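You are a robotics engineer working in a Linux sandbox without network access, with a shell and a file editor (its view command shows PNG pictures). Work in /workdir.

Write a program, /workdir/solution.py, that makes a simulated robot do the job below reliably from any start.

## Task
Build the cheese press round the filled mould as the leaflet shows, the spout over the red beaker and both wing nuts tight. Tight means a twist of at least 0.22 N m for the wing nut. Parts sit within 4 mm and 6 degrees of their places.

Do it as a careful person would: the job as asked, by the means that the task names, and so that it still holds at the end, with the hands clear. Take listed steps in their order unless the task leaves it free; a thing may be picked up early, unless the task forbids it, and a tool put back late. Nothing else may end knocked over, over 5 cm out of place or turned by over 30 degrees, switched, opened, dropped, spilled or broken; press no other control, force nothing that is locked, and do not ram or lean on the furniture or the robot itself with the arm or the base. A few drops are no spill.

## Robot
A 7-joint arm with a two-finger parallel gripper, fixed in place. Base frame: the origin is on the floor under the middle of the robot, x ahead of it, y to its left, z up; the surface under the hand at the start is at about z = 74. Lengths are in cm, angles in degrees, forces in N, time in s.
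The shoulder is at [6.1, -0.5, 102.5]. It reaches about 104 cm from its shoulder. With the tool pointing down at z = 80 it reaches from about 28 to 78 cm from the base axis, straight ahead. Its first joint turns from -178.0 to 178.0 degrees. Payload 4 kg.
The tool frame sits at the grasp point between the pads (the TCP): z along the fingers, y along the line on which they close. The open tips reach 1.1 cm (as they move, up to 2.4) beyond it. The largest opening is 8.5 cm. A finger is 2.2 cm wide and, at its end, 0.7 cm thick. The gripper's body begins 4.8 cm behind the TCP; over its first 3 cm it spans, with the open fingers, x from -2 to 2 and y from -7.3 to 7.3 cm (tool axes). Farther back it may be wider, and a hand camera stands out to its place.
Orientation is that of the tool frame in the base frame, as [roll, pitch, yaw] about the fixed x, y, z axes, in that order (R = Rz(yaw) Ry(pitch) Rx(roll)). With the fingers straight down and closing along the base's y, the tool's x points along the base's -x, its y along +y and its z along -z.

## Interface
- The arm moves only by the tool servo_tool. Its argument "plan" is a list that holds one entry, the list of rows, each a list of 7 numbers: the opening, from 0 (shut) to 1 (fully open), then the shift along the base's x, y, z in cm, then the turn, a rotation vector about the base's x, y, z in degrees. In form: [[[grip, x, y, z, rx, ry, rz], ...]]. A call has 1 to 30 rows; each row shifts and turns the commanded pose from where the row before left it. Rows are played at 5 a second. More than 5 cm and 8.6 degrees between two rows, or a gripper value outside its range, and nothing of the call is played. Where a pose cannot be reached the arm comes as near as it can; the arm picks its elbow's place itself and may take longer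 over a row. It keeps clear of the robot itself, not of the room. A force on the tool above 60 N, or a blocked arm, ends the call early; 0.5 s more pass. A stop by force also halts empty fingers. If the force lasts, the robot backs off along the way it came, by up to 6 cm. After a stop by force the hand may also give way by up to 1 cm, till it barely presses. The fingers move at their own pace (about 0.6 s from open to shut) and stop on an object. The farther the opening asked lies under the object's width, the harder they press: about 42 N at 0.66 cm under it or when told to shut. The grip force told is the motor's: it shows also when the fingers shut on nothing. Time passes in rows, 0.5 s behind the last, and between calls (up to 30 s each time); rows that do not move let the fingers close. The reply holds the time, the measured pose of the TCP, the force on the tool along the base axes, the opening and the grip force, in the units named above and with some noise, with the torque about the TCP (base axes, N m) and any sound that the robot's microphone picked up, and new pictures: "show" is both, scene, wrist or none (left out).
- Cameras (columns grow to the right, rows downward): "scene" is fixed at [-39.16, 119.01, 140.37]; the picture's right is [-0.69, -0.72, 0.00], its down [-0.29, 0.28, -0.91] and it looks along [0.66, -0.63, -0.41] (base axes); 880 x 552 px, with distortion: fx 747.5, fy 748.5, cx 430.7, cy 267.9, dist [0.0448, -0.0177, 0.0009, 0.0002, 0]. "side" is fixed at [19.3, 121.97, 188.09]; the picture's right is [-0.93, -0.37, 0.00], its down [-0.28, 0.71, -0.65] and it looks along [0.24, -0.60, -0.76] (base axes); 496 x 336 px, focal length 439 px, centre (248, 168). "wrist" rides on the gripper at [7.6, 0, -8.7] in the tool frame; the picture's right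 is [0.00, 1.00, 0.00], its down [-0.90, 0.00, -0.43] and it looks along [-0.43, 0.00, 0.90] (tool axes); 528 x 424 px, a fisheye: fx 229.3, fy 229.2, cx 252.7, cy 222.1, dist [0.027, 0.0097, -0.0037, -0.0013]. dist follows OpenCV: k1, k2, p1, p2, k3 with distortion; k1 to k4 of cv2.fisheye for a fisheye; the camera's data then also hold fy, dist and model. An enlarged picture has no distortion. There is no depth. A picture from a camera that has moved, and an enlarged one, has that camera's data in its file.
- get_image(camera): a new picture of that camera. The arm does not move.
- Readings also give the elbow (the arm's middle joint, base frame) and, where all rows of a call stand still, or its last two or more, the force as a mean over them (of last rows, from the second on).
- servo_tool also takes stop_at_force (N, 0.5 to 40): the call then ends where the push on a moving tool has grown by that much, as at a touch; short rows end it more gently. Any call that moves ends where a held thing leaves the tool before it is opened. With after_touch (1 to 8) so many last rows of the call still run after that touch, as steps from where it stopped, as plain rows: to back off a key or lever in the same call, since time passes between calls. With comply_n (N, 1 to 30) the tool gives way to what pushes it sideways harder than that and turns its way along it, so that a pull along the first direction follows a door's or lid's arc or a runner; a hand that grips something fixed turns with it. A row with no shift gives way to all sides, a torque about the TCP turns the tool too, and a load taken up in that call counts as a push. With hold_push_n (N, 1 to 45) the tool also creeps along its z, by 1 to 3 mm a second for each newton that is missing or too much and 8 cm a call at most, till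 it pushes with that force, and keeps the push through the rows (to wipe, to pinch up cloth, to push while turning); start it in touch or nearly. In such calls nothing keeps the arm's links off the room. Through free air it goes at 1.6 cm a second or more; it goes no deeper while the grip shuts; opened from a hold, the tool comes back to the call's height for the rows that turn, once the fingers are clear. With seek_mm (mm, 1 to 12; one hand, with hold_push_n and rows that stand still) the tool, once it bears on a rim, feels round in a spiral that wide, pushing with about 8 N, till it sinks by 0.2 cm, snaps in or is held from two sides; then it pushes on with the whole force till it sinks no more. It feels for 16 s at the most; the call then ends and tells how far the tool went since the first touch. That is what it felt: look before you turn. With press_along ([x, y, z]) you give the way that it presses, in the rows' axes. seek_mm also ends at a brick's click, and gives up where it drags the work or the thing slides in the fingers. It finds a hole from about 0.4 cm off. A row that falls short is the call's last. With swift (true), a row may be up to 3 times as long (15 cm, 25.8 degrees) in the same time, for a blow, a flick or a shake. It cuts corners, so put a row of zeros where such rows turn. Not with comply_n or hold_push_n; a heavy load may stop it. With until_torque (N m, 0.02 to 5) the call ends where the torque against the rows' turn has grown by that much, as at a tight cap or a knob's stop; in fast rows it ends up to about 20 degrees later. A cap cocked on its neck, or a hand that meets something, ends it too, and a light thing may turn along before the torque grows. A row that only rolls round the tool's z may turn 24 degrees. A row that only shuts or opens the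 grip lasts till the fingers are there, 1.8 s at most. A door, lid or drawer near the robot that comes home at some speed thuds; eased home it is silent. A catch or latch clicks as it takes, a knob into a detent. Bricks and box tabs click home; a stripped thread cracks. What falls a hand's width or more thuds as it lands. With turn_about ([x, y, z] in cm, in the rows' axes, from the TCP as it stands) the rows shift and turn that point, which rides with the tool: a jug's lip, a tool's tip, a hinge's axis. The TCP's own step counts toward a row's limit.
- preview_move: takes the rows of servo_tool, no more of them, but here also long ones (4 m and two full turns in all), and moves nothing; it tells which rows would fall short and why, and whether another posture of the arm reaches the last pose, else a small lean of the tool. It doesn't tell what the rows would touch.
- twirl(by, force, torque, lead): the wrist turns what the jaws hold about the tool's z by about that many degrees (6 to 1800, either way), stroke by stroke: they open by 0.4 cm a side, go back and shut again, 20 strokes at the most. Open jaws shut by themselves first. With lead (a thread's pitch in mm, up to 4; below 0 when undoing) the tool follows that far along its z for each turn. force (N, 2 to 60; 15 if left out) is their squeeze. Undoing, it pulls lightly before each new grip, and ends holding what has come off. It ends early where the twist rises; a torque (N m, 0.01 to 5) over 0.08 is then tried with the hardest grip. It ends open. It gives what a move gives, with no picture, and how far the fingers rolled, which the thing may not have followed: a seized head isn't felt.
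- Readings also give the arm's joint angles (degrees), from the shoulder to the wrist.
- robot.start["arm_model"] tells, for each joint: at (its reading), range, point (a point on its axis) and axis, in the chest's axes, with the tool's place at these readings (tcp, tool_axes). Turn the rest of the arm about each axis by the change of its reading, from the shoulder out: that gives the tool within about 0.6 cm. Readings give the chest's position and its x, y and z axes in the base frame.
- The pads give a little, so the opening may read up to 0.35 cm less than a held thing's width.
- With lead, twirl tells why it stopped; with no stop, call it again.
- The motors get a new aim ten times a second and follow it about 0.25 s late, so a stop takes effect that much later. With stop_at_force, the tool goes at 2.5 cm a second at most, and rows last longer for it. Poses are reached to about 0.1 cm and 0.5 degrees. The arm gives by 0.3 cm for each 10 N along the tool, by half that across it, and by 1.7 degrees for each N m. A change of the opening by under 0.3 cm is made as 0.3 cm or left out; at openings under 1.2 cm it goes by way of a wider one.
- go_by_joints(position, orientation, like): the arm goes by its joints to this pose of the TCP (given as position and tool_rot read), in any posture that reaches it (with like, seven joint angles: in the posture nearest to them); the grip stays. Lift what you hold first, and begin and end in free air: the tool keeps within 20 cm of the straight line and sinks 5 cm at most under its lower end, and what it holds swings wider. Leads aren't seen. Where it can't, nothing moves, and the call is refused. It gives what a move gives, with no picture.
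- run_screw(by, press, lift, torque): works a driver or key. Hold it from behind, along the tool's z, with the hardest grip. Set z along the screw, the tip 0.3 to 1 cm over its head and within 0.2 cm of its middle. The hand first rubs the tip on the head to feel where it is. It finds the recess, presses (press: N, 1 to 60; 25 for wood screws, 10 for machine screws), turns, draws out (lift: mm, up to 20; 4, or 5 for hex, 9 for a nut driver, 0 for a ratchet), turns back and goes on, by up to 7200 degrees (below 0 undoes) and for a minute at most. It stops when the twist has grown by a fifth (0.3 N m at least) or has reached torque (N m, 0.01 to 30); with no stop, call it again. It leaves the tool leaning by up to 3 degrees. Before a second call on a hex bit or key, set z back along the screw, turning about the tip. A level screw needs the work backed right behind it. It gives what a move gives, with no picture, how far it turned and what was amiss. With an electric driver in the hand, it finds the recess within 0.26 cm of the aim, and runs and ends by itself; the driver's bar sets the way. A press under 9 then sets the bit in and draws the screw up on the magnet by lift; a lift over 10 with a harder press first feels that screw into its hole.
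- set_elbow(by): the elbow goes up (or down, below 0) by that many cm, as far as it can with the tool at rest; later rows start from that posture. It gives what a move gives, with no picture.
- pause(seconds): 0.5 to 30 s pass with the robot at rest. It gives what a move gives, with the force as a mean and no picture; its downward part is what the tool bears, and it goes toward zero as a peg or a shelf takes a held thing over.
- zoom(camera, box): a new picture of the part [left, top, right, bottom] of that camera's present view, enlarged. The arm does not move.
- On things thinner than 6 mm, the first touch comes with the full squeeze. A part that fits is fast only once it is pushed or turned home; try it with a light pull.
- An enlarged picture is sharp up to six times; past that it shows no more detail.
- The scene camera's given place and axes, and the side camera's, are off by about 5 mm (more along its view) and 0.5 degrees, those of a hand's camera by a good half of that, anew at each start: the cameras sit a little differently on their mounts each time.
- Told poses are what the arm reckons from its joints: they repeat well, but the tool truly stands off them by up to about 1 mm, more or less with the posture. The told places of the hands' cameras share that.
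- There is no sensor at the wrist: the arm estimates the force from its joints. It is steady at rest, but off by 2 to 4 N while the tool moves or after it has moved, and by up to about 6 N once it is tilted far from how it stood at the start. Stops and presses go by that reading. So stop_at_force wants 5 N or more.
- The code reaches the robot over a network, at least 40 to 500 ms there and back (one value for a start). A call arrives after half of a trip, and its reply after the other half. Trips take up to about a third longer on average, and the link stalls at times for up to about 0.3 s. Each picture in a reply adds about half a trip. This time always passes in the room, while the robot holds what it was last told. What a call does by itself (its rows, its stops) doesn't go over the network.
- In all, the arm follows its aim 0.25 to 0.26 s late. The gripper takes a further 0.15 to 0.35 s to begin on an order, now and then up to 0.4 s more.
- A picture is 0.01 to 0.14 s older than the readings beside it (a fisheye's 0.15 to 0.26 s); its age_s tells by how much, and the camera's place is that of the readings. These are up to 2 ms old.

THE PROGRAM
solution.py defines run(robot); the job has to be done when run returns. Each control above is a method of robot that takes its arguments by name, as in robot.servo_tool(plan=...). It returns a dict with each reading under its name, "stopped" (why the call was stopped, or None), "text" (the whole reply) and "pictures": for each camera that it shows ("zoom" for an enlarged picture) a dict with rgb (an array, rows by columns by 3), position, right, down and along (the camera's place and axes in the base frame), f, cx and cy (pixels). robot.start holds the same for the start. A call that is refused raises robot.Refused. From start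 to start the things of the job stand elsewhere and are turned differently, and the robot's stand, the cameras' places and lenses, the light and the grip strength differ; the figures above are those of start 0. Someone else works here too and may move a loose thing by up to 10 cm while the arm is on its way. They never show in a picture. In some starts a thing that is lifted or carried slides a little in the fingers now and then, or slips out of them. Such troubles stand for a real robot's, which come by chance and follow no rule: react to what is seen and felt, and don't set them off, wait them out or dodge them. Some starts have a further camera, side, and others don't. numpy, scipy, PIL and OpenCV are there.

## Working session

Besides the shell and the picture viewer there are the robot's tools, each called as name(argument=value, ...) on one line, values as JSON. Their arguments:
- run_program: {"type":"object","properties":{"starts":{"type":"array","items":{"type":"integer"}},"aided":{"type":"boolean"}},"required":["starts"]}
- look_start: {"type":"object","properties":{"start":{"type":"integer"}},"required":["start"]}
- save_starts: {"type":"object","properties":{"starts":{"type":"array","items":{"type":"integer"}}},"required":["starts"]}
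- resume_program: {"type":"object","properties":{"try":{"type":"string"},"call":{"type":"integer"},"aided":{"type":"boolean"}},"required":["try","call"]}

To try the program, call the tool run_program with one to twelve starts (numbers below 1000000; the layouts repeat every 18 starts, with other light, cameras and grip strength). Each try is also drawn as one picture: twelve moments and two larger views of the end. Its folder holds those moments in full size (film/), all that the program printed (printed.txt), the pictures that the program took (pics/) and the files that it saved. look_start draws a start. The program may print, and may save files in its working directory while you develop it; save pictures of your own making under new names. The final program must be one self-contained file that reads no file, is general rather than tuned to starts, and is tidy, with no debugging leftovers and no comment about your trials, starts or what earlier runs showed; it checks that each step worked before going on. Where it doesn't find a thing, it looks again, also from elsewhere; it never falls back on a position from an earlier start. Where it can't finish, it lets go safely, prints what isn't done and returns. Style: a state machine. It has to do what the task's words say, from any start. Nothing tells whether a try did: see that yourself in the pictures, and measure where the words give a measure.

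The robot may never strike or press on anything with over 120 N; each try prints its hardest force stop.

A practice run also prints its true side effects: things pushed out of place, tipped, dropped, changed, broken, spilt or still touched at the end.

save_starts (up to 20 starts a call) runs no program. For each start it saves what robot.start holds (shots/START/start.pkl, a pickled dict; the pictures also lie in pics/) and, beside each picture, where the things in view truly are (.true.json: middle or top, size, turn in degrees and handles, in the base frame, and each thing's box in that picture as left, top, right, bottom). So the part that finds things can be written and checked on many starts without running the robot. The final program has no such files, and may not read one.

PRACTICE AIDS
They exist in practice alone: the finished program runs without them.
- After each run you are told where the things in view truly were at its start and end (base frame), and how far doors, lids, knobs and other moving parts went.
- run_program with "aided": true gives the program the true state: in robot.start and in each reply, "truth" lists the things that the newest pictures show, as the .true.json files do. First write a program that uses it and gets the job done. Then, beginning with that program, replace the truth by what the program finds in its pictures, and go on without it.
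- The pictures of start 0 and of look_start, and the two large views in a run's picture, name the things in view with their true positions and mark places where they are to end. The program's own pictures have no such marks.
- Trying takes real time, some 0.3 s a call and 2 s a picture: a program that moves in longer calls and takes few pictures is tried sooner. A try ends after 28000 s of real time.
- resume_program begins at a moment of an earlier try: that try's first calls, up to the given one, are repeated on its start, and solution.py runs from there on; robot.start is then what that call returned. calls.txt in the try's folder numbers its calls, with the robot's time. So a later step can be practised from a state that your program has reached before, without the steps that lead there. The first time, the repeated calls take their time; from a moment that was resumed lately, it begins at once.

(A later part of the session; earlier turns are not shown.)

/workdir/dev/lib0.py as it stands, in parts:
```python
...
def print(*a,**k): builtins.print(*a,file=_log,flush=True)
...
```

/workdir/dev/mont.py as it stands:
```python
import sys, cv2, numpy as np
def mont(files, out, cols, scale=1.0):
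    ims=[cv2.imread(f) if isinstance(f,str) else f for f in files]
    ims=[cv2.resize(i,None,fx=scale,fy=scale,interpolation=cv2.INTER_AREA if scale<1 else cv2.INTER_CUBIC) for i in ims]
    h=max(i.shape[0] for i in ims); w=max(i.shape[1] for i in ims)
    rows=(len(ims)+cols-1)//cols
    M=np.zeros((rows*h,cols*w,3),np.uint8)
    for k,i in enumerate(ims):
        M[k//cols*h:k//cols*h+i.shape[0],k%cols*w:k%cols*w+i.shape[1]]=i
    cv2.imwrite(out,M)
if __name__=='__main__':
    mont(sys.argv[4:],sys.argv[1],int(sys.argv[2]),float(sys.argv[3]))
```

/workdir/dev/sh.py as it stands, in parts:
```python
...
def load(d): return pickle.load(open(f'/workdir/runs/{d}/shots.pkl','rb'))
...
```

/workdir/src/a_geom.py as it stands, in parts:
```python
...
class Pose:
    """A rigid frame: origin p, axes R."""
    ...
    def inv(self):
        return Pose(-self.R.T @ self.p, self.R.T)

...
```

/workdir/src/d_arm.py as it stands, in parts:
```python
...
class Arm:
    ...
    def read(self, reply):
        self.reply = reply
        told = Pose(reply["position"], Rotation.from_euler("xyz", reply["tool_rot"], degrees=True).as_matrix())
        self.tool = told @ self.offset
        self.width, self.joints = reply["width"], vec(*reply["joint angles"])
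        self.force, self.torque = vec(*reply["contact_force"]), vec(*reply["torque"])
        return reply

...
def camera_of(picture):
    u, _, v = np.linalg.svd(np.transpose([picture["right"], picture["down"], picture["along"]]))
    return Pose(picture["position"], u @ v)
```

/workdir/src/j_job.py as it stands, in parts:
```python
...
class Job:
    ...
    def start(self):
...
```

```bash
cd /workdir; cat src/h_bench.py src/j_job.py
```

```text
# ---------------------------------------------------------------- the bench

TABLE_LEVEL = 74.0
LOOSE_KINDS = [BEAKER, PAN, PLATE, MOULD, FOLLOWER, PUSHER, PRESSURE_BAR, TOP_BAR, HOLDER] + 2 * [CUP, SPRING, WASHER, NUT]
CELLS = np.dstack(np.meshgrid(np.arange(10.0, 135), np.arange(-75.0, 115)))


class Bench:
    """What stands where on the table, as far as the hand's camera has shown it."""

    def __init__(self, arm):
        self.arm, self.level = arm, TABLE_LEVEL
        self.press, self.loose, self.leaflet = None, [], []
        self.missing = [BASE] + LOOSE_KINDS
        self.bare, self.seen = (np.zeros(CELLS.shape[:2], bool) for _ in range(2))

    def things(self, *without):
        return [thing for thing in [self.press] + self.loose if thing and thing not in without]

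    def planner(self, *without):
        return Planner(self.arm, self.level, self.things(*without) + self.leaflet)

    def attach(self, thing, pose):
        """Makes a loose thing a part of the press."""
        self.loose.remove(thing)
        self.press.kind = Shape(self.press.kind.solids + [Thing(thing.kind, self.press.pose.inv() @ pose)])

    def mouth(self, step, eye):
        """The edges that the eye sees round the opening which takes the step's part."""
        edges = self.press.edges(eye)
        offsets = edges[:, :3] - self.press.pose @ (step.place + step.depth * UP)
        return edges[(offsets[:, 2] > -1.3) & (offsets[:, 2] < 0.3)
                     & (np.hypot(*offsets[:, :2].T) < max(5.3, step.kind.radius + 0.8))]

    def spots(self, part):
        """Poses on the open table, within easy reach, where the part could be set down."""
        kind, planner = part.kind, self.planner(part)
        inside = cv2.distanceTransform(self.top, cv2.DIST_L2, 3)
        points = np.dstack([CELLS, np.full(inside.shape, self.level)])[::2, ::2][inside[::2, ::2] > min(kind.radius, 8) + 3]
        room = np.min([thing.distance(points + 0.5 * UP) for thing in planner.obstacles], axis=0)
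        merits = (np.minimum(room, kind.radius + 9) - 0.02 * np.linalg.norm(points - part.pose.p, axis=1)
                  - 0.5 * np.maximum(0, abs(np.linalg.norm((points - self.arm.shoulder)[:, :2], axis=1) - 48) - 6))
        for _ in range(4):
            point = points[merits.argmax()]
            merits[np.linalg.norm(points - point, axis=1) < 8] = -np.inf
            for yaw in range(0, kind.period or 1, 30):
                pose = upright(point, yaw)
                outline = pose @ kind.points
                columns, rows = np.clip(np.round(outline[:, :2] - CELLS[0, 0]).astype(int), 0, np.flip(inside.shape) - 1).T
                if inside[rows, columns].min() > 1 and min(thing.distance(outline).min() for thing in planner.obstacles) > 1.5:
                    yield pose

    def close_up(self, points):
        """A picture of these points, wide enough to show what is round them."""
        return self.arm.look_at(points, max(1.5, 6 - np.ptp(points, axis=0).max() / 2))

    # the survey

    def station(self, bearing, radius):
        """A pose high over the table from which the camera looks straight down."""
        return Pose(self.arm.shoulder * [1, 1, 0] + radius * toward(bearing) + (self.level + 35) * UP,
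                    hand_axes(bearing, 25))

    def forget(self):
        """Takes all loose things as missing, so that they are sought anew."""
        self.missing += [thing.kind for thing in self.loose if thing.kind is not GAUGE]
        self.loose = []

    def scan(self):
        """Looks over the table under the camera, tile by tile, for the things still missing."""
        camera = (self.arm.tool @ self.arm.mount).p
        ground = upright((*camera[:2], self.level), self.arm.bearing(camera))
        for x, y in ((-7, -16), (-7, 16), (28, -18), (28, 18)):
            view = self.arm.look_at(ground @ (vec(x, y, 0) + lattice(21, 21, 0, step=21)), 0)
            self.map_table(view)
            self.collect(view)

    def map_table(self, view):
        points = np.dstack([CELLS, np.full(self.bare.shape, self.level)])
        shown = view.shows(points.reshape(-1, 3)).reshape(self.bare.shape)
        self.seen |= shown
        self.bare |= shown & (sample(view.colours["table"].astype(np.float32), view.project(points)) > 0.9)

    def collect(self, view):
        """Takes a closer look at whatever in the view might be one of the missing things."""
        tried = []
        for merit, guess in sightings(view, set(self.missing), self.level, self.things()):
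            middle = guess.points.mean(0)
            if (merit < 0.95 or not self.missing or any(norm(middle - other) < 2 for other in tried)
                    or any(thing.distance(middle) < 0.3 for thing in self.things())):
                continue
            tried.append(middle)
            points = guess.points[guess.points[:, 2] < self.level + 8]
            close = self.close_up(np.vstack([points, 2 * guess.pose.p - points]) if guess.kind is PAN else points)
            for merit, thing in sightings(close, set(self.missing), self.level, self.things()):
                if merit > 1.25 and norm(thing.points.mean(0) - middle) < 1.5 + 0.4 * guess.kind.radius:
                    self.add(thing, close)
                    break

    def add(self, thing, view):
        self.missing.remove(thing.kind)
        if thing.kind in (PAN, PLATE):
            pose = best_turn(view, thing.kind, thing.pose, range(0, thing.kind.period, 2), self.things())
            thing.pose = fit_pose([view], thing.kind, pose, LYING, self.things())[0]
        if thing.kind is BASE:
            pose = fit_pose([view], BASE, thing.pose, vec(0.5, 0.5, 0.5, 0.01, 0.01, 1), reaches=(0.5, 0.3, 0.2, 0.1))[0]
            self.press, self.level = Thing(Shape([Thing(BASE, STANDING)]), pose), pose.p[2]
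        else:
            self.loose.append(thing)
        if thing.kind is HOLDER:
            self.loose.append(Thing(GAUGE, thing.pose.moved(0.5 * UP)))

    def outline_table(self):
        """Finds the table's outline and, as an obstacle, the large thing on it that is no part."""
        _, labels, stats, _ = cv2.connectedComponentsWithStats(cv2.erode(self.bare.astype(np.uint8), np.ones((2, 2))))
        hull = cv2.convexHull(np.argwhere(labels == 1 + stats[1:, 4].argmax())[:, ::-1])
        self.top = cv2.fillConvexPoly(np.zeros(self.bare.shape, np.uint8), hull, 1)
        points = np.dstack([CELLS, np.full(self.bare.shape, self.level + 0.5)])
        unknown = (self.top > 0) & self.seen & ~self.bare
        for thing in self.things():
            unknown &= thing.distance(points) > 3
        count, labels, stats, _ = cv2.connectedComponentsWithStats(
            cv2.morphologyEx(unknown.astype(np.uint8), cv2.MORPH_OPEN, np.ones((5, 5))))
        self.leaflet = []
        for label in range(1, count):
            if stats[label, 4] > 150:
                hull = cv2.convexHull((CELLS[labels == label][:, None] + lattice(1, 1, step=1)).reshape(-1, 2).astype(np.float32))
                corners = cv2.approxPolyDP(hull, 0.7, True)[:, 0]
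                self.leaflet.append(Thing(Shape([Prism(corners, 0, 30)]), Pose(self.level * UP)))

    # measuring

    def measure(self, thing, view, spread=LYING, within=1.2):
        """Fits the thing to the view, up to so many cm from where it was. Gives the pose and support."""
        others = self.things(thing)
        pose = best_shift([view], thing.kind, thing.pose, lattice(within, within, 0, step=0.1), 0.07, others)
        return fit_pose([view], thing.kind, pose, spread, others)

    def measure_base(self, within=0.8):
        """Updates where the press stands from the edges of its base."""
        press = self.press
        others = self.things(press) + [Thing(part.kind, press.pose @ part.pose) for part in press.kind.solids[1:]]
        points = press.pose @ BASE.points
        view = self.close_up(points[self.arm.sees(points, self.arm.tool, others)])
        pose = best_shift([view], BASE, press.pose, lattice(within, within, 0, step=0.1), 0.07, others)
        pose, support = fit_pose([view], BASE, pose, vec(0.3, 0.3, 0.02, 0.01, 0.01, 1), others,
                                 expected=upright((*pose.p[:2], self.level), pose.yaw))
        if support < 0.35:
            raise Setback("the press is not where it was")
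        press.pose = pose

    def measure_mouth(self, step):
        """How far the opening that takes the step's part stands off its place on the base."""
        arm, others = self.arm, self.things(self.press)
        edges = self.mouth(step, (arm.tool @ arm.mount).p)
        edges = edges[arm.sees(edges[:, :3], arm.tool, others)]
        if len(edges) < 15:
            return np.zeros(3)
        view, mouth = arm.look_at(edges[:, :3], 1.5), Shape([], [edges])
        pose = best_shift([view], mouth, STANDING, lattice(step.play, step.play, 0, step=0.02), 0.03, others)
        pose, support = fit_pose([view], mouth, pose, vec(step.play, step.play, 0.01, 1e-4, 1e-4, 1e-4), others,
                                 expected=STANDING, reaches=(0.08, 0.06))
        return pose.p if support > 0.4 else np.zeros(3)


# ---------------------------------------------------------------- the job

PATIENCE = 7
IN_HAND = vec(0.3, 0.03, 0.3, 0.4, 1.5, 0.4)
STATIONS = [(12, 46), (-25, 46), (48, 46), (15, 32), (-35, 32), (55, 32), (30, 60), (-10, 62)]


class Job:
    """The state machine. Each state is a method that gives the next state."""

    def __init__(self, robot):
        self.arm = Arm(robot)
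        self.bench = Bench(self.arm)
        self.steps = list(STEPS)
        self.part = self.transfer = self.held = self.grip_width = self.shift = None
        self.setbacks, self.calibrated = [], False

    def run(self):
        state = self.start
        while state:
            try:
                state = state()
            except (Setback, self.arm.robot.Refused) as setback:
                self.setbacks.append(str(setback))
                if state == self.give_up:
                    return
                state = self.recover if len(self.setbacks) <= PATIENCE else self.give_up

    # helpers

    def spheres(self):
        spheres = hand_spheres(round(self.arm.width, 1))
        if self.held:
            carried = self.part.kind.spheres
            spheres = np.vstack([spheres, np.c_[self.held @ carried[:, :3], carried[:, 3]]])
        return spheres

    def route(self, goal):
        return self.bench.planner(self.held and self.part).route(self.arm.aim, goal, self.spheres())

    def travel(self, goal):
        """Takes the hand to the goal by a free way, bending the wrist anew if it has to."""
        arm = self.arm
        bend = 1 if arm.slack_at(goal) > 0 else -1
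        strained = max(abs(arm.joints[[4, 6]])) > 168
        way = None if strained or (arm.bend() != bend and not self.held) else self.route(goal)
        if not way:
            self.rise()
            arm.rebend(goal, bend)
            way = self.route(goal)
        if not way:
            raise Setback("found no free way for the arm")
        arm.go(*way)
        arm.raise_elbow()
        self.follow()

    def rise(self):
        """Takes the hand well over everything, drawing it in as far as its reach demands."""
        arm = self.arm
        inward, height = -toward(arm.bearing(arm.aim.p)), max(0, self.bench.level + 33 - arm.aim.p[2])
        radius = norm((arm.aim.p - arm.shoulder)[:2])
        goal = arm.aim.moved(height * UP + max(0, radius - 56) * inward)
        if norm(goal.p - arm.aim.p) > 1:
            arm.move(*(self.route(goal) or [arm.aim.moved(height * UP), goal]), rest=1, stop_at_force=15)
        if arm.tool.p[2] < self.bench.level + 25:
            raise Setback("the arm does not get clear of the table")

    def follow(self):
        if self.held:
            self.part.pose = self.arm.tool @ self.held

    def measure_held(self):
        """Finds how the part sits in the fingers."""
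        self.follow()
        part, arm = self.part, self.arm
        view = self.bench.close_up(part.points[arm.sees(part.points, arm.tool)])
        self.follow()
        prior = {"expected": arm.tool @ self.transfer.hold.tool.inv(), "basis": Pose(arm.tool @ (1.5 * UP), arm.tool.R)}
        pose, support = fit_pose([view], part.kind, part.pose, IN_HAND, reaches=FINE[1:], **prior)
        slid = best_shift([view], part.kind, part.pose, lattice(1.2, 0, 1.2, step=0.08) @ arm.tool.R.T, 0.06)
        slid, slid_support = fit_pose([view], part.kind, slid, IN_HAND * [2, 1, 2, 1, 3, 1], **prior)
        if slid_support > support + 0.1:
            pose, support = slid, slid_support
        if support < 0.4:
            raise Setback(f"the {part.kind.name} is not in the fingers as it was")
        self.held = arm.tool.inv() @ pose
        self.follow()

    def seat(self):
        """Where the part in the hand belongs, turned as it was planned."""
        press, period = self.bench.press, self.part.kind.period
        yaw = wrap(self.transfer.target.yaw - press.pose.yaw)
        return press.pose @ upright(self.steps[0].place, period * round(yaw / period) if period else yaw)

    def vantage(self):
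        """A tool pose near the seat from which the camera sees the mouth past the part in the hand."""
        arm, bench, step = self.arm, self.bench, self.steps[0]
        above = (self.seat() @ self.held.inv()).moved((step.depth + 1.2) * UP)
        planner, spheres, options = bench.planner(self.part), self.spheres(), []
        for offset in (distance * toward(hand_azimuth(above.R) + angle) + height * UP for angle in range(0, 360, 45)
                       for distance in (2, 2.7, 3.6, 5, 7.5) for height in (0, 3, 7)):
            tool = above.moved(offset)
            if planner.is_free(tool, spheres, 0.8):
                eye = (tool @ arm.mount).p
                points = bench.mouth(step, eye)[:, :3]
                seen = np.all([arm.sees(points + 0.45 * toward(angle), tool, [Thing(step.kind, tool @ self.held)])
                               for angle in range(0, 360, 90)], axis=0)
                options.append((-unit(points[seen] - eye)[:, 2].sum(), norm(offset), tool))
        most = max((option[0] for option in options), default=0)
        return max(options, key=lambda option: min(option[0] / most, 0.9) - 0.05 * option[1])[2] if most else above

    # states

    def start(self):
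        arm, bench = self.arm, self.bench
        arm.grip(FULL_OPENING)
        arm.go(Pose((*arm.tool.p[:2], max(arm.tool.p[2], bench.level + 33)), arm.tool.R))
        for station in STATIONS:
            arm.go(bench.station(*station))
            if arm.calibrate_camera():
                break
        return self.survey

    def survey(self):
        """Looks over the table, station by station, till all loose things are found."""
        arm, bench = self.arm, self.bench
        arm.grip(FULL_OPENING)
        for index, station in enumerate(STATIONS):
            self.travel(bench.station(*station))
            if not index:
                bench.forget()
            bench.scan()
            if not bench.missing and (index >= 2 or self.calibrated):
                break
        if not bench.press:
            raise Setback("did not find the base")
        if self.calibrated:
            return self.choose
        bench.outline_table()
        return self.calibrate

    def calibrate(self):
        """Looks at the base with the hand turned in several ways, to learn how the hand truly stands."""
        arm, bench, views = self.arm, self.bench, []
        bearing = arm.bearing(bench.press.pose.p)
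        radius = min(norm((bench.press.pose.p - arm.shoulder)[:2]) - 6, 54)
        for azimuth, tilt in ((0, 45), (-65, 30), (-120, 10), (0, 0), (65, 30), (120, 10)):
            tool = Pose(bench.station(bearing, radius).p - 4 * UP, hand_axes(bearing + azimuth, tilt))
            if bench.planner().is_free(tool, self.spheres(), 3):
                self.travel(tool)
                views.append(bench.close_up(bench.press.points))
        bench.press.pose = arm.calibrate_tool(views, BASE, bench.press.pose)
        bench.level, self.calibrated = bench.press.pose.p[2], True
        return self.choose

    def choose(self):
        if not self.steps:
            return None
        step, bench = self.steps[0], self.bench
        seat = bench.press.pose @ Pose(step.place)
        options = {bench.planner(part).transfer(part, seat, step.depth, bench.spots(part)): part
                   for part in bench.loose if part.kind is step.kind}
        self.transfer = cheapest(options)
        if not self.transfer:
            raise Setback(f"found no way to carry the {step.kind.name}")
        self.part = options[self.transfer]
        return self.approach

    def approach(self):
        arm, bench, part, transfer = self.arm, self.bench, self.part, self.transfer
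        part.pose = transfer.source
        arm.grip(transfer.hold.opening)
        self.travel((part.pose @ transfer.hold.tool).moved(transfer.lift * UP))
        pose, support = bench.measure(part, bench.close_up(part.points))
        if support < 0.45:
            raise Setback(f"the {part.kind.name} is not where it was")
        part.pose = pose
        return self.grasp

    def grasp(self):
        arm, part, transfer = self.arm, self.part, self.transfer
        hold = transfer.hold
        grasp = part.pose @ hold.tool
        arm.settle(grasp.moved(transfer.lift * UP))
        if arm.feel(grasp, 9, 0.5, enough=0.2) > 0.25:
            raise Setback(f"the fingers met something over the {part.kind.name}")
        arm.grip(hold.width - 1.0)
        if abs(arm.width - hold.width) > 0.4 or arm.width < 0.15:
            raise Setback(f"the fingers missed the {part.kind.name}")
        self.held, self.grip_width = hold.tool.inv(), arm.width
        arm.go(arm.aim.moved(transfer.lift * UP), step=1.2)
        self.measure_held()
        return self.carry if transfer.final else self.set_down

    def set_down(self):
        arm, transfer = self.arm, self.transfer
        self.travel((transfer.target @ self.held.inv()).moved(transfer.entry * UP))
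        self.measure_held()
        goal = transfer.target @ self.held.inv()
        arm.go(goal.moved(0.8 * UP), step=1.2)
        arm.feel(goal.moved(-0.3 * UP), 6, 0.15, enough=0.5)
        self.let_go()
        self.part.pose = transfer.target
        return self.choose

    def carry(self):
        self.travel(self.vantage())
        self.measure_held()
        self.bench.measure_base()
        self.shift = self.bench.measure_mouth(self.steps[0])
        return self.insert

    def insert(self):
        arm, step = self.arm, self.steps[0]
        goal = self.seat().moved(self.shift) @ self.held.inv()
        above = goal.moved((step.depth + 1.2) * UP)
        self.travel(above)
        arm.settle(goal.moved((step.depth + 0.35) * UP))
        if not arm.feel(goal.moved(max(step.depth - 0.7, 0) * UP), 5, 0.1) and step.depth > 0.7:
            arm.feel(goal, 6, 0.25, enough=0.2)
        self.follow()
        if self.part.pose.p[2] < self.seat().p[2] + 0.3:
            return self.release
        arm.move(above, step=0.5)
        raise Setback(f"the {step.kind.name} does not go into its place")

    def let_go(self):
        self.arm.grip(self.transfer.hold.opening)
        self.held = None
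        self.arm.go(self.arm.aim.moved(self.transfer.entry * UP), step=1.2)

    def release(self):
        bench, part = self.bench, self.part
        seat = part.pose = self.seat()
        self.let_go()
        bench.measure(part, bench.close_up(part.points), vec(0.3, 0.3, 0.1, 0.5, 0.5, 3), 0.6)
        bench.attach(part, seat)
        self.steps.pop(0)
        self.setbacks = []
        return self.choose

    def recover(self):
        """Goes on with the part if it is still in the hand, and else looks over the table again."""
        arm = self.arm
        arm.pause(0.5)
        if self.held and abs(arm.width - self.grip_width) < 0.25:
            return self.carry if self.transfer.final else self.set_down
        self.held = None
        if arm.width < 7 and self.transfer:
            arm.grip(self.transfer.hold.opening)
        arm.move(arm.aim.moved(LIFT * UP), step=1.2)
        return self.survey

    def give_up(self):
        print("Not done:", ", ".join(step.kind.name for step in self.steps), "-", self.setbacks[-1])


def run(robot):
    Job(robot).run()
```

```bash
cd /workdir; cat src/b_view.py dev/dbg.py dev/lib.py dev/t2.py dev/show.py build.sh
```

```text
# ---------------------------------------------------------------- pictures

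MODEL_ERROR = 0.012
FINE = (0.25, 0.15, 0.08, 0.06)


class View:
    """An undistorted picture with the true place of its camera."""

    def __init__(self, picture, camera, hand):
        self.rgb = picture["rgb"]
        self.f, self.centre = picture["f"], vec(picture["cx"], picture["cy"]) - 0.5
        self.camera, self.hand = camera, hand
        self.image = cv2.GaussianBlur(np.sqrt(self.rgb.astype(np.float32) * 255), (0, 0), 0.7)
        self.blurred = {}
        self.size = vec(self.rgb.shape[1], self.rgb.shape[0])

    def project(self, points):
        local = (points - self.camera.p) @ self.camera.R
        return self.f * local[..., :2] / np.maximum(local[..., 2:], 0.1) + self.centre

    def rays(self, pixels):
        flat = (pixels - self.centre) / self.f
        return unit(np.concatenate([flat, np.ones(flat.shape[:-1] + (1,))], -1) @ self.camera.R.T)

    def on_level(self, pixels, z):
        rays = self.rays(np.asarray(pixels, float))
        return self.camera.p + rays * ((z - self.camera.p[2]) / rays[..., 2:])

    def pixels_per_cm(self, point):
        return self.f / max(0.1, (point - self.camera.p) @ self.camera.R[:, 2])

    def shows(self, points, obstacles=()):
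        """Which points are in the picture, hidden neither by the hand nor by the obstacles."""
        pixels = self.project(points)
        seen = np.all((pixels > 3) & (pixels < self.size - 4), 1)
        seen &= (points - self.camera.p) @ self.camera.R[:, 2] > 1
        for thing in self.hand + list(obstacles):
            seen[seen] = ~thing.hides(self.camera.p, points[seen])
        return seen

    @cached_property
    def colours(self):
        """Masks of the colour classes, judged against the table's green in the same picture."""
        logs = np.log(cv2.GaussianBlur(self.rgb, (0, 0), 0.7).astype(np.float32) + 8)
        tints = np.dstack([logs[..., 0] - logs[..., 1], logs[..., 2] - logs[..., 1], logs[..., 1]])
        green = (tints[..., 0] < -0.08) & (tints[..., 1] < -0.02) & (tints[..., 2] > 3.8)
        tints -= np.median(tints[green], 0) if green.mean() > 0.01 else vec(-0.23, -0.12, 5.1)
        red, blue, light = tints.transpose(2, 0, 1)
        wood = (red > 0.3) & (red < 0.78) & (blue < 0.04)
        return {"table": (red < 0.08) & (abs(blue + 0.02) < 0.08),
                "red": red > 0.66,
                "blue": (blue > 0.2) & (red < 0.08),
                "light wood": wood & (light - blue > 0.12),
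                "dark wood": wood & (light - blue < 0.2),
                "brass": (red > 0.15) & (red < 0.55) & (blue < -0.04) & (light > -0.6),
                "pale": (red > 0.09) & (red < 0.34) & (blue > -0.2) & (light > -0.55),
                "black": (light < -0.35) & (blue > 0.05) & (red < 0.25)}

    def covered(self, things):
        """A mask of the pixels that these things cover."""
        mask = np.zeros(self.rgb.shape[:2], np.uint8)
        for thing in things:
            for solid in thing.kind.solids:
                points = thing.pose @ solid.points
                points = points[(points - self.camera.p) @ self.camera.R[:, 2] > 1]
                if len(points):
                    cv2.fillConvexPoly(mask, cv2.convexHull(np.round(self.project(points)).astype(np.int32)), 1)
        return cv2.dilate(mask, np.ones((3, 3))) > 0

    def normals(self, edges):
        along = unit(self.project(edges[:, :3] + 0.01 * edges[:, 3:]) - self.project(edges[:, :3]))
        return along[:, ::-1] * [-1, 1]

    def edge_offsets(self, edges, radius):
        """For each edge point the nearby image edge across it: its pixel, normal and strength."""
        pixels, normals = self.project(edges[:, :3]), self.normals(edges)
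        steps = np.arange(-radius - 1, radius + 1.01, 0.5)
        line = pixels[:, None] + steps[:, None] * normals[:, None]
        along = (normals[:, ::-1] * [1, -1])[:, None]
        profile = sum(sample(self.image, line + k * along) for k in (-1.5, 0, 1.5)) / 3
        strength = np.linalg.norm(profile[:, 2:] - profile[:, :-2], axis=2)
        steps, middle = steps[2:-2], strength[:, 1:-1]
        peak = (middle >= strength[:, :-2]) & (middle > strength[:, 2:])
        merit = peak * np.sqrt(middle) * np.exp(-(steps / radius) ** 2)
        rows, best = np.arange(len(edges)), merit.argmax(1)
        left, top, right = (strength[rows, best + k] for k in range(3))
        offset = steps[best] + 0.25 * (left - right) / np.minimum(left - 2 * top + right, -1e-6)
        found = peak[rows, best]
        return pixels + (offset * found)[:, None] * normals, normals, top * found

    def edge_scores(self, edges, shifts, blur):
        """How well the edges lie on image edges at each of the given shifts in space."""
        if blur not in self.blurred:
            self.blurred[blur] = cv2.GaussianBlur(self.image, (0, 0), blur)
        image = self.blurred[blur]
        across, scores = self.normals(edges) * blur, []
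        for some in np.array_split(shifts, 1 + len(shifts) // 5000):
            pixels = self.project(edges[None, :, :3] + some[:, None])
            contrast = np.linalg.norm(sample(image, pixels + across) - sample(image, pixels - across), axis=2)
            scores.append((contrast / (contrast + 25)).mean(1))
        return np.concatenate(scores)


def sample(image, pixels):
    """Interpolated image values at an array of pixels of two dimensions."""
    return cv2.remap(image, np.ascontiguousarray(pixels, np.float32), None, cv2.INTER_LINEAR,
                     borderMode=cv2.BORDER_REPLICATE)


def visible_edges(view, shape, pose, obstacles=()):
    edges = shape.edges(pose.inv() @ view.camera.p)
    return edges[view.shows(pose @ edges[:, :3], obstacles)]


def best_shift(views, shape, pose, shifts, blur, obstacles=()):
    """The pose, moved by that one of the shifts which puts its edges best on those in the views."""
    scores = -1e-3 * np.linalg.norm(shifts, axis=1)
    for view in views:
        edges = placed(pose, visible_edges(view, shape, pose, obstacles))
        if len(edges):
            pixels = max(1.0, blur * view.pixels_per_cm(edges[:, :3].mean(0)))
            scores += view.edge_scores(edges[::1 + len(edges) // 250], shifts, pixels)
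    return pose.moved(shifts[scores.argmax()])


def best_turn(view, shape, pose, yaws, obstacles=()):
    """The pose, turned about the vertical by that one of the yaws which suits the view best."""
    def score(trial):
        edges = placed(trial, visible_edges(view, shape, trial, obstacles))
        return view.edge_scores(edges, np.zeros((1, 3)), 1.5)[0] if len(edges) else 0

    return max((Pose(pose.p, turn(0, 0, yaw) @ pose.R) for yaw in yaws), key=score)


def adjust(views, shape, posed, x, spread, obstacles, reaches):
    """Adjusts the numbers x till the shape's edges, at posed(x, view), lie on those in the views.

    spread holds how far each number is expected to be from 0, reaches how far, in cm, edges are
    sought in each round. Gives x and its support: the share of the edge points that found an edge."""
    def misses(y):
        return np.concatenate([((view.project(posed(y, view) @ points) - pixels) * normals).sum(1)
                               for view, points, pixels, normals in matches])

    support = 0.0
    for reach in reaches:
        matches, rows = [], [np.zeros((0, 3))]
        for view in views:
            edges = visible_edges(view, shape, posed(x, view), obstacles)
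            if len(edges):
                seen = placed(posed(x, view), edges)
                scale = view.pixels_per_cm(seen[:, :3].mean(0))
                radius = np.clip(round(reach * scale), 2, 14)
                pixels, normals, strength = view.edge_offsets(seen, radius)
                matches.append((view, edges[:, :3], pixels, normals))
                trust = 20 / len(edges) / (0.1 + (MODEL_ERROR * scale) ** 2)
                rows.append([(found, trust, radius / 4) for found in np.clip((strength - 2) / 6, 0, 1)])
        found, trust, tolerance = np.vstack(rows).T
        if len(found) < 15:
            return x, 0.0
        for _ in range(4):
            miss = misses(x)
            slope = np.transpose([(misses(x + step) - miss) * 1e3 for step in np.diag(spread) * 1e-3])
            weighted = slope.T * (found * trust / (1 + (miss / tolerance) ** 2))
            x = x - spread * np.linalg.solve(weighted @ slope + np.eye(len(x)), weighted @ miss + x / spread)
        support = float(np.mean((abs(misses(x)) < 2.6 * tolerance) & (found > 0.3)))
    return x, support


def fit_pose(views, shape, pose, spread, obstacles=(), expected=None, basis=None, reaches=FINE):
    """The pose near this one that suits the views best, and its support.

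    spread tells how far it may be from the expected pose, along and about the axes of the basis."""
    expected = expected or pose
    basis = basis or Pose(expected.p)
    relative = basis.inv() @ expected
    change = basis.inv() @ pose @ relative.inv()

    def posed(x, _=None):
        return basis @ nudge(x) @ relative

    best, support = adjust(views, shape, posed, np.r_[change.p, rotvec_of(change.R)], spread, obstacles, reaches)
    return posed(best), support


def nudge(x):
    return Pose(x[:3], turn(*x[3:6]))


def lattice(*ranges, step):
    """The points of a grid that spans plus and minus the ranges."""
    axes = [np.arange(-(size // step), size // step + 1) * step for size in ranges]
    return np.stack(np.meshgrid(*axes), -1).reshape(-1, len(ranges))




# ======================= DEV ONLY =======================
import pickle, time, builtins, traceback
np.set_printoptions(precision=2, suppress=True, linewidth=200)
_log = open('log.txt', 'w')
_shots = []
_clock = [0.0]
def log(*a): builtins.print(f'[{_clock[0]:.0f}]', *[round(float(x), 2) if isinstance(x, (float, np.floating)) else x for x in a], file=_log, flush=True)
_read = Arm.read
def read(self, reply):
    _clock[0] = reply['clock']
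    return _read(self, reply)
Arm.read = read
_zoom = Arm.zoom
def zoom(self, box):
    t0 = self.tool; v = _zoom(self, box); v.n = len(_shots)
    if norm(t0.p - self.tool.p) > .06: log('    creep', v.n, 10 * (self.tool.p - t0.p))
    who = '/'.join(f.name for f in traceback.extract_stack()[-6:-1] if f.name not in ('look_at', 'run', '<module>', '<listcomp>', '_run_code','_run_module_as_main'))
    _shots.append(dict(png=cv2.imencode('.jpg', v.rgb, [1, 97, cv2.IMWRITE_JPEG_SAMPLING_FACTOR, cv2.IMWRITE_JPEG_SAMPLING_FACTOR_444])[1], f=v.f, centre=v.centre, cam=(v.camera.p, v.camera.R), tool=(v.hand[0].pose.p, v.hand[0].pose.R), width=self.width, t=_clock[0], who=who, fits=[]))
    return v
Arm.zoom = zoom
def dump(): pickle.dump(_shots, open('shots.pkl', 'wb'))
def say(a, tag=''):
    r = a.reply; log(tag, 'p', a.tool.p, 'rot', r['tool_rot'], 'q', a.joints, 'F', a.force, 'T', a.torque, 'w', a.width, r['finger_force'], r['stopped'] or '')
def scene(a, P, rad=6):
    c = a.robot.start['pictures']['scene']; l = camera_of(c).inv() @ P; u, v = c['f'] * l[:2] / l[2] + [c['cx'], c['cy']]; h = max(46, c['f'] * rad / l[2])
    r = a.robot.zoom(camera='scene', box=[int(max(0, u - h * 1.59)), int(max(0, v - h)), int(min(880, u + h * 1.59)), int(min(552, v + h))])
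    p = r['pictures']['zoom']; cam = camera_of(p)
    _shots.append(dict(png=cv2.imencode('.jpg', p['rgb'], [1, 92])[1], f=p['f'], centre=vec(p['cx'], p['cy']) - .5, cam=(cam.p, cam.R), tool=None, width=a.width, t=_clock[0], who='scene', fits=[]))
    log('scene shot', len(_shots) - 1)
_fit = fit_pose
_quiet = [0]
def nm(shape): return getattr(shape, 'name', 'press' if len(shape.solids) else 'mouth')
def fit_pose(views, shape, pose, spread, obstacles=(), *a, **k):
    r = _fit(views, shape, pose, spread, obstacles, *a, **k)
    who = traceback.extract_stack()[-2].name
    for v in views:
        if who != 'sightings' or r[1] > .5:
            E = visible_edges(v, shape, r[0], obstacles); _shots[v.n]['fits'].append((nm(shape), v.project(r[0] @ E[:, :3]).astype(np.float32)))
    if who != 'sightings': log('  fit', [f.name for f in traceback.extract_stack() if f.name not in ('g','measure')][-2], nm(shape), f'#{views[0].n} sup {r[1]:.2f}', r[0].p, f'yaw {r[0].yaw:.2f} lean {r[0].lean:.1f}')
    return r
def _wrap(cls, name, before=None, after=None):
    f = getattr(cls, name)
    def g(self, *a, **k):
        if before: before(self, *a, **k)
        r = f(self, *a, **k)
        if after: after(self, r, *a, **k)
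        return r
    g.__name__ = name; setattr(cls, name, g)
_wrap(Bench, 'add', after=lambda s, r, t, v: log('  found', t.kind.name, t.pose.p, f'yaw {t.pose.yaw:.0f} lean {t.pose.lean:.0f} #{v.n}'))
_wrap(Bench, 'outline_table', after=lambda s, r: log('  leaflet', [t.kind.solids[0].corners.round().tolist() for t in s.leaflet]))
_wrap(Arm, 'feel', after=lambda s, r, g, *a, **k: log('  feel short', r, 'off mm', 10 * (s.tool.p - g.p), 'F', s.force))
_wrap(Arm, 'grip', after=lambda s, r, o: log('  grip', o, s.width, s.reply['finger_force']) if s.reply['finger_force'] > 3 else 0)
def _play(s, r, *a, **k):
    if r and "row's line" not in (s.reply['stopped'] or ''): log('  STOP', s.reply['stopped'], [x for x in s.reply['text'].split('\n') if 'reach' in x], s.joints)
    for x in s.reply['text'].split('\n'):
        if 'sound' in x or 'heard' in x or 'microph' in x: log('  SOUND', x)
_wrap(Arm, 'play', after=_play)
_wrap(Job, 'measure_held', after=lambda s, r: log('    held d', (s.held @ s.transfer.hold.tool).p, rotvec_of((s.held @ s.transfer.hold.tool).R)))
def _tr(s):
    t = s.transfer; log('==', s.part.kind.name, f'cost {t.cost:.1f} tilt {np.degrees(np.arcsin((t.source.R @ t.hold.tool.R)[2, 0])):.0f} az {hand_azimuth(t.source.R @ t.hold.tool.R):.0f}->{hand_azimuth(t.target.R @ t.hold.tool.R):.0f}', t.hold.tool.p)
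_wrap(Job, 'approach', before=_tr)
_wrap(Arm, 'calibrate_tool', after=lambda s, r, v, *a: log('  offset', len(v), 10 * s.offset.p, rotvec_of(s.offset.R), 'base', r.p, r.yaw))
_wrap(Arm, 'go', after=lambda s, r, *a, **k: log('     q', s.joints.round().astype(int), s.joints_at(s.tool, s.bend()).round().astype(int), len(a)) if 'travel' in [f.name for f in traceback.extract_stack()[-4:]] else 0)
_wrap(Arm, 'rebend', after=lambda s, r, *a: log('  REBEND', s.joints.round(), s.tool.p, s.reply['stopped']))
_init = Setback.__init__
def _sb(self, *a): log('SETBACK', *a); _init(self, *a)
Setback.__init__ = _sb
_wrap(Job, 'recover', before=lambda s: log('RECOVER', s.setbacks[-1][:150]))
_run = run
def run(robot):
    try: _run(robot)
    except Exception: log(traceback.format_exc()[-900:])
    log('cpu', time.process_time()); dump()
import pickle, sys, json, glob, os
sys.path.insert(0,'/workdir/dev')
from mont import mont
for _f in sorted(glob.glob('/workdir/src/*.py')): exec(compile(open(_f).read(),_f,'exec'))
np.set_printoptions(precision=2, suppress=True, linewidth=200)
def truth(s):
    T={}
    for f in glob.glob(f'/workdir/shots/{s%18}/pics/*.true.json'):
        for t in json.load(open(f))['things']:
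            l=T.setdefault(t['name'],[])
            if not any(u['centre']==t['centre'] for u in l): l.append(t)
    return T
def rundir(r,s=None):
    return glob.glob(f'/workdir/runs/{int(r):03d}_start{s}')[0] if s is not None else f'/workdir/runs/{r}'
def mkview(c):
    v=View(dict(rgb=cv2.imdecode(c['png'],1),f=c['f'],cx=c['centre'][0]+.5,cy=c['centre'][1]+.5),Pose(*c['cam']),[Thing(hand_shape(round(c['width'],1)),Pose(*c['tool']))] if c['tool'] else [])
    v.who,v.t,v.fits,v.width=c['who'],c['t'],c['fits'],c['width']; return v
def shots(r,s=None): return pickle.load(open(rundir(r,s)+'/shots.pkl','rb'))
def views(r,s=None): return [mkview(c) for c in shots(r,s)]
def bgr(v,label=None,k=1):
    im=np.ascontiguousarray(v.rgb[:,:,::-1])
    if k!=1: im=cv2.resize(im,None,fx=k,fy=k,interpolation=cv2.INTER_CUBIC)
    if label is not None: cv2.putText(im,str(label),(4,16),0,0.55,(0,255,255),1)
    return im
def draw(im,v,E,col=(0,0,255),k=1,vis=True):
    P=E[:,:3]
    if vis: P=P[v.shows(P)]
    for u in (v.project(P)+.5)*k-.5: cv2.circle(im,tuple(np.round(u*16).astype(int)),12,col,-1,cv2.LINE_AA,4)
    return im
def ortho(v,pose,half,n=500):
    a=(np.arange(n)+.5)/n*2*half-half; X,Y=np.meshgrid(a,-a)
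    P=pose@np.stack([X,Y,0*X],-1)
    return cv2.remap(np.ascontiguousarray(v.rgb[:,:,::-1]),v.project(P).astype(np.float32),None,cv2.INTER_CUBIC)
def grid(im,half,st=.5):
    n=im.shape[0]
    for k in np.arange(-half,half+.01,st):
        u=int((k+half)/2/half*n); col=(0,0,255) if abs(k)<1e-6 else (90,90,90)
        for t in range(0,n,5): im[t,min(u,n-1)]=col; im[min(u,n-1),t]=col
    return im
KMAP={'cheese press base':(BASE,3.75,0),'whey beaker':(BEAKER,0,0),'whey pan':(PAN,1.7,0),'draining plate':(PLATE,0,0),'filled cheese mould':(MOULD,0,0),'cheese follower':(FOLLOWER,0,0),'pusher block':(PUSHER,0,0),'pressure bar':(PRESSURE_BAR,0,0),'top bar':(TOP_BAR,0,0),'gauge rod':(GAUGE,0,.5),'spring cup':(CUP,0,0),'press spring':(SPRING,0,0),'thick washer':(WASHER,0,0)}
def true_things(s):
    out=[]
    for n,l in truth(s).items():
        if n in KMAP:
            k,dy,dz=KMAP[n]
            for t in l:
                out.append((k,upright([*t['centre'][:2],74],t['yaw'])@Pose([0,dy,dz])))
                if k is GAUGE: out.append((HOLDER,upright([*t['centre'][:2],74],0)))
    return out
exec(open('/workdir/dev/lib.py').read())
import time
class R: pass
def offline(s):
    r=R(); r.start=pickle.load(open(f'/workdir/shots/{s}/start.pkl','rb')); j=Job(r); b=j.bench
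    TT=[Thing(k,p) for k,p in true_things(s)]; B=[t for t in TT if t.kind is BASE][0]
    b.press=Thing(Shape([Thing(BASE,STANDING)]),B.pose); b.loose=[t for t in TT if t is not B]
    P=np.vstack([t.points[:,:2] for t in TT]); b.top=cv2.dilate(cv2.fillConvexPoly(np.zeros(b.bare.shape,np.uint8),cv2.convexHull(np.round(P-CELLS[0,0]).astype(np.int32)),1),np.ones((5,5)))
    return j
if __name__=='__main__':
  for s in map(int,sys.argv[1:]):
    j=offline(s); b,arm=j.bench,j.arm; out=[]; t0=time.time(); n=0
    while j.steps:
        k=j.steps[0].kind
        if not any(t.kind is k for t in b.loose): j.steps.pop(0); continue
        try: j.choose()
        except Setback: out.append(k.name+' X'); j.steps.pop(0); continue
        t=j.transfer; tl=t.hold.tool; tilt=np.degrees(np.arcsin(tl.R[2,0])); j.held=tl.inv(); arm.width=t.hold.width
        tag=f'{k.name[:3]}{k.name[-1]} {t.cost:.1f}/{tilt:.0f}'
        if not t.final:
            n+=1; out.append(tag+' VIA'); j.part.pose=t.target
            if n>2: j.steps.pop(0)
            continue
        n=0; v=j.vantage(); ab=(j.seat()@tl).moved((j.steps[0].depth+1.2)*UP); d=turn(0,0,-hand_azimuth(ab.R))@(v.p-ab.p)
        out.append(tag+' v%.0f,%.0f,%.0f'%tuple(d)); b.attach(j.part,j.seat()); j.steps.pop(0)
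    print(s,f'{time.time()-t0:.0f}s',' | '.join(out),flush=True)
exec(open('/workdir/dev/lib.py').read())
# usage: show.py run cols scale start:i,j,k ...
r=sys.argv[1]; ims=[]; raw=os.environ.get('RAW')
for a in sys.argv[4:]:
    s,I=a.split(':'); S=shots(r,s)
    for i in I.split(','):
        for j in (range(int(i.split('..')[0]),int(i.split('..')[1])+1) if '..' in i else [int(i)]):
            v=mkview(S[j]); im=bgr(v,f'{s}:{j}')
            for n,(name,px) in enumerate([] if raw else v.fits):
                for u in px: cv2.circle(im,tuple(np.round(u*16).astype(int)),13,[(0,0,255),(255,0,255),(255,0,0),(0,200,0)][n%4],-1,cv2.LINE_AA,4)
            ims.append(im if im.shape[1]<=528 else cv2.resize(im,None,fx=528/im.shape[0],fy=528/im.shape[0])[:,int((im.shape[1]*528/im.shape[0]-528)/2):][:,:528])
mont(ims,'/workdir/v/a.png',int(sys.argv[2]),float(sys.argv[3]))
#!/bin/bash
cd /workdir
if [ -z "$1" ]; then cat src/*.py > solution.py; else cat src/*.py dev/dbg.py "$@" > solution.py; fi
python3 -m py_compile solution.py
```

```bash
cd /workdir; grep -a creep runs/012_start2/log.txt | head -20; grep -a -E "found|leaflet|offset" runs/012_start2/log.txt | tail -24; tail -5 runs/012_start2/calls.txt; ls runs/012_start2; ls runs/012_start2/pics | tail -3
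```

```text
[8]     creep 0 [-1.34 -1.01 -0.52]
[11]     creep 2 [-1.35 -1.03 -0.51]
[23]     creep 20 [-1.38 -0.28 -0.62]
[29]     creep 25 [-0.72 -1.56 -0.7 ]
[34]     creep 32 [-1.56 -1.21 -0.66]
[40]     creep 33 [-1.96 -0.17 -0.43]
[43]     creep 34 [-0.78  0.66 -0.18]
[48]     creep 35 [-1.34 -0.92 -0.08]
[50]     creep 36 [-0.41 -1.25 -0.63]
[53]     creep 37 [ 0.25 -0.59 -0.38]
[60]     creep 38 [-1.08 -1.61 -0.95]
[70]     creep 39 [-1.24 -1.71 -0.85]
[75]     creep 40 [-1.44  0.25 -1.13]
[87]     creep 43 [-1.29  0.56 -0.94]
[96]     creep 44 [-0.55 -1.14 -0.8 ]
[103]     creep 45 [-0.89 -1.76 -0.73]
[108]     creep 46 [-1.66  0.11 -0.38]
[119]     creep 49 [-1.56 -0.12 -0.56]
[126]     creep 50 [ 0.32 -0.71 -1.  ]
[135]     creep 51 [ 0.3  -0.91 -0.85]
[11]   found washer [ 49.99 -21.46  74.  ] yaw -1 lean 0 #7
[11]   found washer [ 57.29 -11.71  74.  ] yaw -1 lean 0 #8
[11]   found top bar [58.73 -5.61 74.  ] yaw -1 lean 0 #9
[11]   found wing nut [47.21 16.7  74.88] yaw -35 lean 90 #11
[11]   found mould [49.81 43.16 74.  ] yaw 1 lean 0 #12
[11]   found follower [ 88.11 -12.59  74.  ] yaw 0 lean 0 #14
[11]   found spring cup [ 77.   -12.86  74.  ] yaw -0 lean 0 #15
[11]   found spring cup [ 72.51 -29.41  74.  ] yaw -1 lean 0 #16
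[11]   found pan [73.93 50.58 74.  ] yaw -64 lean 0 #18
[11]   found base [68.88 15.71 74.  ] yaw -173 lean 0 #19
[23]   found spring [ 48.14 -13.3   73.96] yaw -2 lean 0 #22
[29]   found wing nut [42.95 24.67 74.84] yaw -98 lean 90 #26
[29]   found beaker [67.85 67.57 73.96] yaw 1 lean 0 #29
[29]   found draining plate [48.69 63.92 73.96] yaw 45 lean 0 #31
[29]   leaflet [[[104.0, 22.0], [107.0, 24.0], [107.0, 32.0], [96.0, 67.0], [95.0, 68.0], [87.0, 68.0], [86.0, 67.0], [86.0, 23.0]]]
[53]   offset 6 [ 0.59 -0.5   0.56] [-0.    0.08 -0.09] base [68.95 15.77 73.96] -173.27
[400]   found washer [ 50.13 -21.44  73.96] yaw -1 lean 0 #94
[400]   found gauge holder [ 58.45 -17.89  73.96] yaw 86 lean 0 #95
[400]   found washer [ 57.41 -11.69  73.96] yaw 0 lean 0 #96
[400]   found spring [40.99 -5.08 73.96] yaw -3 lean 0 #98
[400]   found wing nut [47.29 16.74 74.84] yaw -34 lean 90 #100
[406]   found spring [ 40.06 -10.29  73.96] yaw -2 lean 0 #104
[406]   found top bar [58.89 -5.54 73.96] yaw -1 lean 0 #106
[413]   found wing nut [43.02 24.78 74.84] yaw -98 lean 90 #110
398 599.1 s servo_tool
399 600.6 s servo_tool
400 601.8 s servo_tool
401 603.5 s servo_tool
402 603.6 s zoom
calls.txt
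film
film.png
log.txt
pics
printed.txt
shots.pkl
solution.py
439_zoom.png
449_zoom.json
449_zoom.png
```

```bash
cd /workdir; cat > dev/t8.py <<'E'
exec(open('/workdir/dev/lib.py').read())
for s in (2,4,13):
    st=pickle.load(open(f'shots/{s}/start.pkl','rb'))
    print({k:v for k,v in st.items() if k not in('pictures','text','arm_model')})
    p=st['pictures']['wrist']; print({k:v for k,v in p.items() if k!='rgb'})
    told=Pose(st["position"], Rotation.from_euler("xyz", st["tool_rot"], degrees=True).as_matrix())
    m=told.inv()@camera_of(p); print(m.p, m.R)
E
python3 dev/t8.py; ls runs/012_start2/pics | head; cat runs/012_start2/pics/$(ls runs/012_start2/pics | grep json | head -3 | tail -1)
```

```text
{'stopped': None, 'clock': 0.0, 'position': [33.23, 33.94, 100.46], 'tool_rot': [180.0, 0.0, 180.0], 'contact_force': [0.0, 0.0, 0.0], 'torque': [0.0, 0.0, 0.0], 'width': 8.53, 'finger_force': 0.0, 'joint angles': [51.6, 19.3, 0.8, 90.7, -0.3, 69.9, 129.2], 'elbow': [15.11, 10.57, 142.2], 'chest position': [-0.01, -0.0, 102.49], 'chest axes': [[1.0, 0.0004, 0.0], [-0.0004, 1.0, 0.0], [0.0, 0.0, 1.0]]}
{'position': array([ 25.52,  33.9 , 109.08]), 'right': array([0., 1., 0.]), 'down': array([ 0.9 , -0.  ,  0.43]), 'along': array([ 0.43,  0.  , -0.9 ]), 'f': 229.3, 'cx': 252.7, 'cy': 222.1, 'fy': 229.2, 'dist': array([ 0.03,  0.01, -0.  , -0.  ]), 'model': 'fisheye', 'age_s': 0.22}
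[ 7.71 -0.04 -8.62] [[-0.   -0.9  -0.43]
 [ 1.   -0.    0.  ]
 [-0.   -0.43  0.9 ]]
{'stopped': None, 'clock': 0.0, 'position': [41.13, -11.53, 109.38], 'tool_rot': [-180.0, 0.0, -179.9], 'contact_force': [0.0, 0.0, 0.0], 'torque': [0.0, 0.0, 0.0], 'width': 8.53, 'finger_force': 0.0, 'joint angles': [10.2, 8.2, 33.8, 90.0, -4.6, 83.3, -156.1], 'elbow': [12.28, 0.52, 144.11], 'chest position': [0.0, -0.0, 102.49], 'chest axes': [[1.0, 0.0, 0.0], [0.0, 1.0, 0.0], [0.0, 0.0, 1.0]]}
{'position': array([ 33.43, -11.55, 117.99]), 'right': array([-0.,  1., -0.]), 'down': array([0.9 , 0.  , 0.43]), 'along': array([ 0.43, -0.  , -0.9 ]), 'f': 229.3, 'cx': 252.7, 'cy': 222.1, 'fy': 229.2, 'dist': array([ 0.03,  0.01, -0.  , -0.  ]), 'model': 'fisheye', 'age_s': 0.205}
[ 7.7  -0.01 -8.61] [[-0.   -0.9  -0.43]
 [ 1.   -0.   -0.  ]
 [ 0.   -0.43  0.9 ]]
{'stopped': None, 'clock': 0.0, 'position': [42.36, -17.91, 106.73], 'tool_rot': [-180.0, 0.0, -180.0], 'contact_force': [0.0, 0.0, 0.0], 'torque': [0.0, 0.0, 0.0], 'width': 8.53, 'finger_force': 0.1, 'joint angles': [10.9, 16.3, 50.3, 88.6, -12.7, 81.0, -139.8], 'elbow': [18.21, 1.62, 142.72], 'chest position': [-0.01, -0.02, 102.48], 'chest axes': [[1.0, 0.0004, 0.0], [-0.0004, 1.0, 0.0], [0.0, 0.0, 1.0]]}
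{'position': array([ 34.72, -18.  , 115.34]), 'right': array([-0.,  1.,  0.]), 'down': array([ 0.9 , -0.  ,  0.43]), 'along': array([ 0.43,  0.  , -0.9 ]), 'f': 229.3, 'cx': 252.7, 'cy': 222.1, 'fy': 229.2, 'dist': array([ 0.03,  0.01, -0.  , -0.  ]), 'model': 'fisheye', 'age_s': 0.21}
[ 7.64 -0.09 -8.61] [[ 0.   -0.9  -0.43]
 [ 1.   -0.    0.  ]
 [-0.   -0.43  0.9 ]]
000_scene.json
000_scene.png
000_side.json
000_side.png
000_wrist.json
000_wrist.png
005_zoom.json
005_zoom.png
006_zoom.json
006_zoom.png
{"position": [25.52, 33.9, 109.08], "right": [0.0001, 1.0, 0.0001], "down": [0.9025, -0.0001, 0.4308], "along": [0.4308, 0.0, -0.9025], "f": 229.3, "cx": 252.7, "cy": 222.1, "fy": 229.2, "dist": [0.027, 0.0097, -0.0037, -0.0013], "model": "fisheye", "age_s": 0.22}
```

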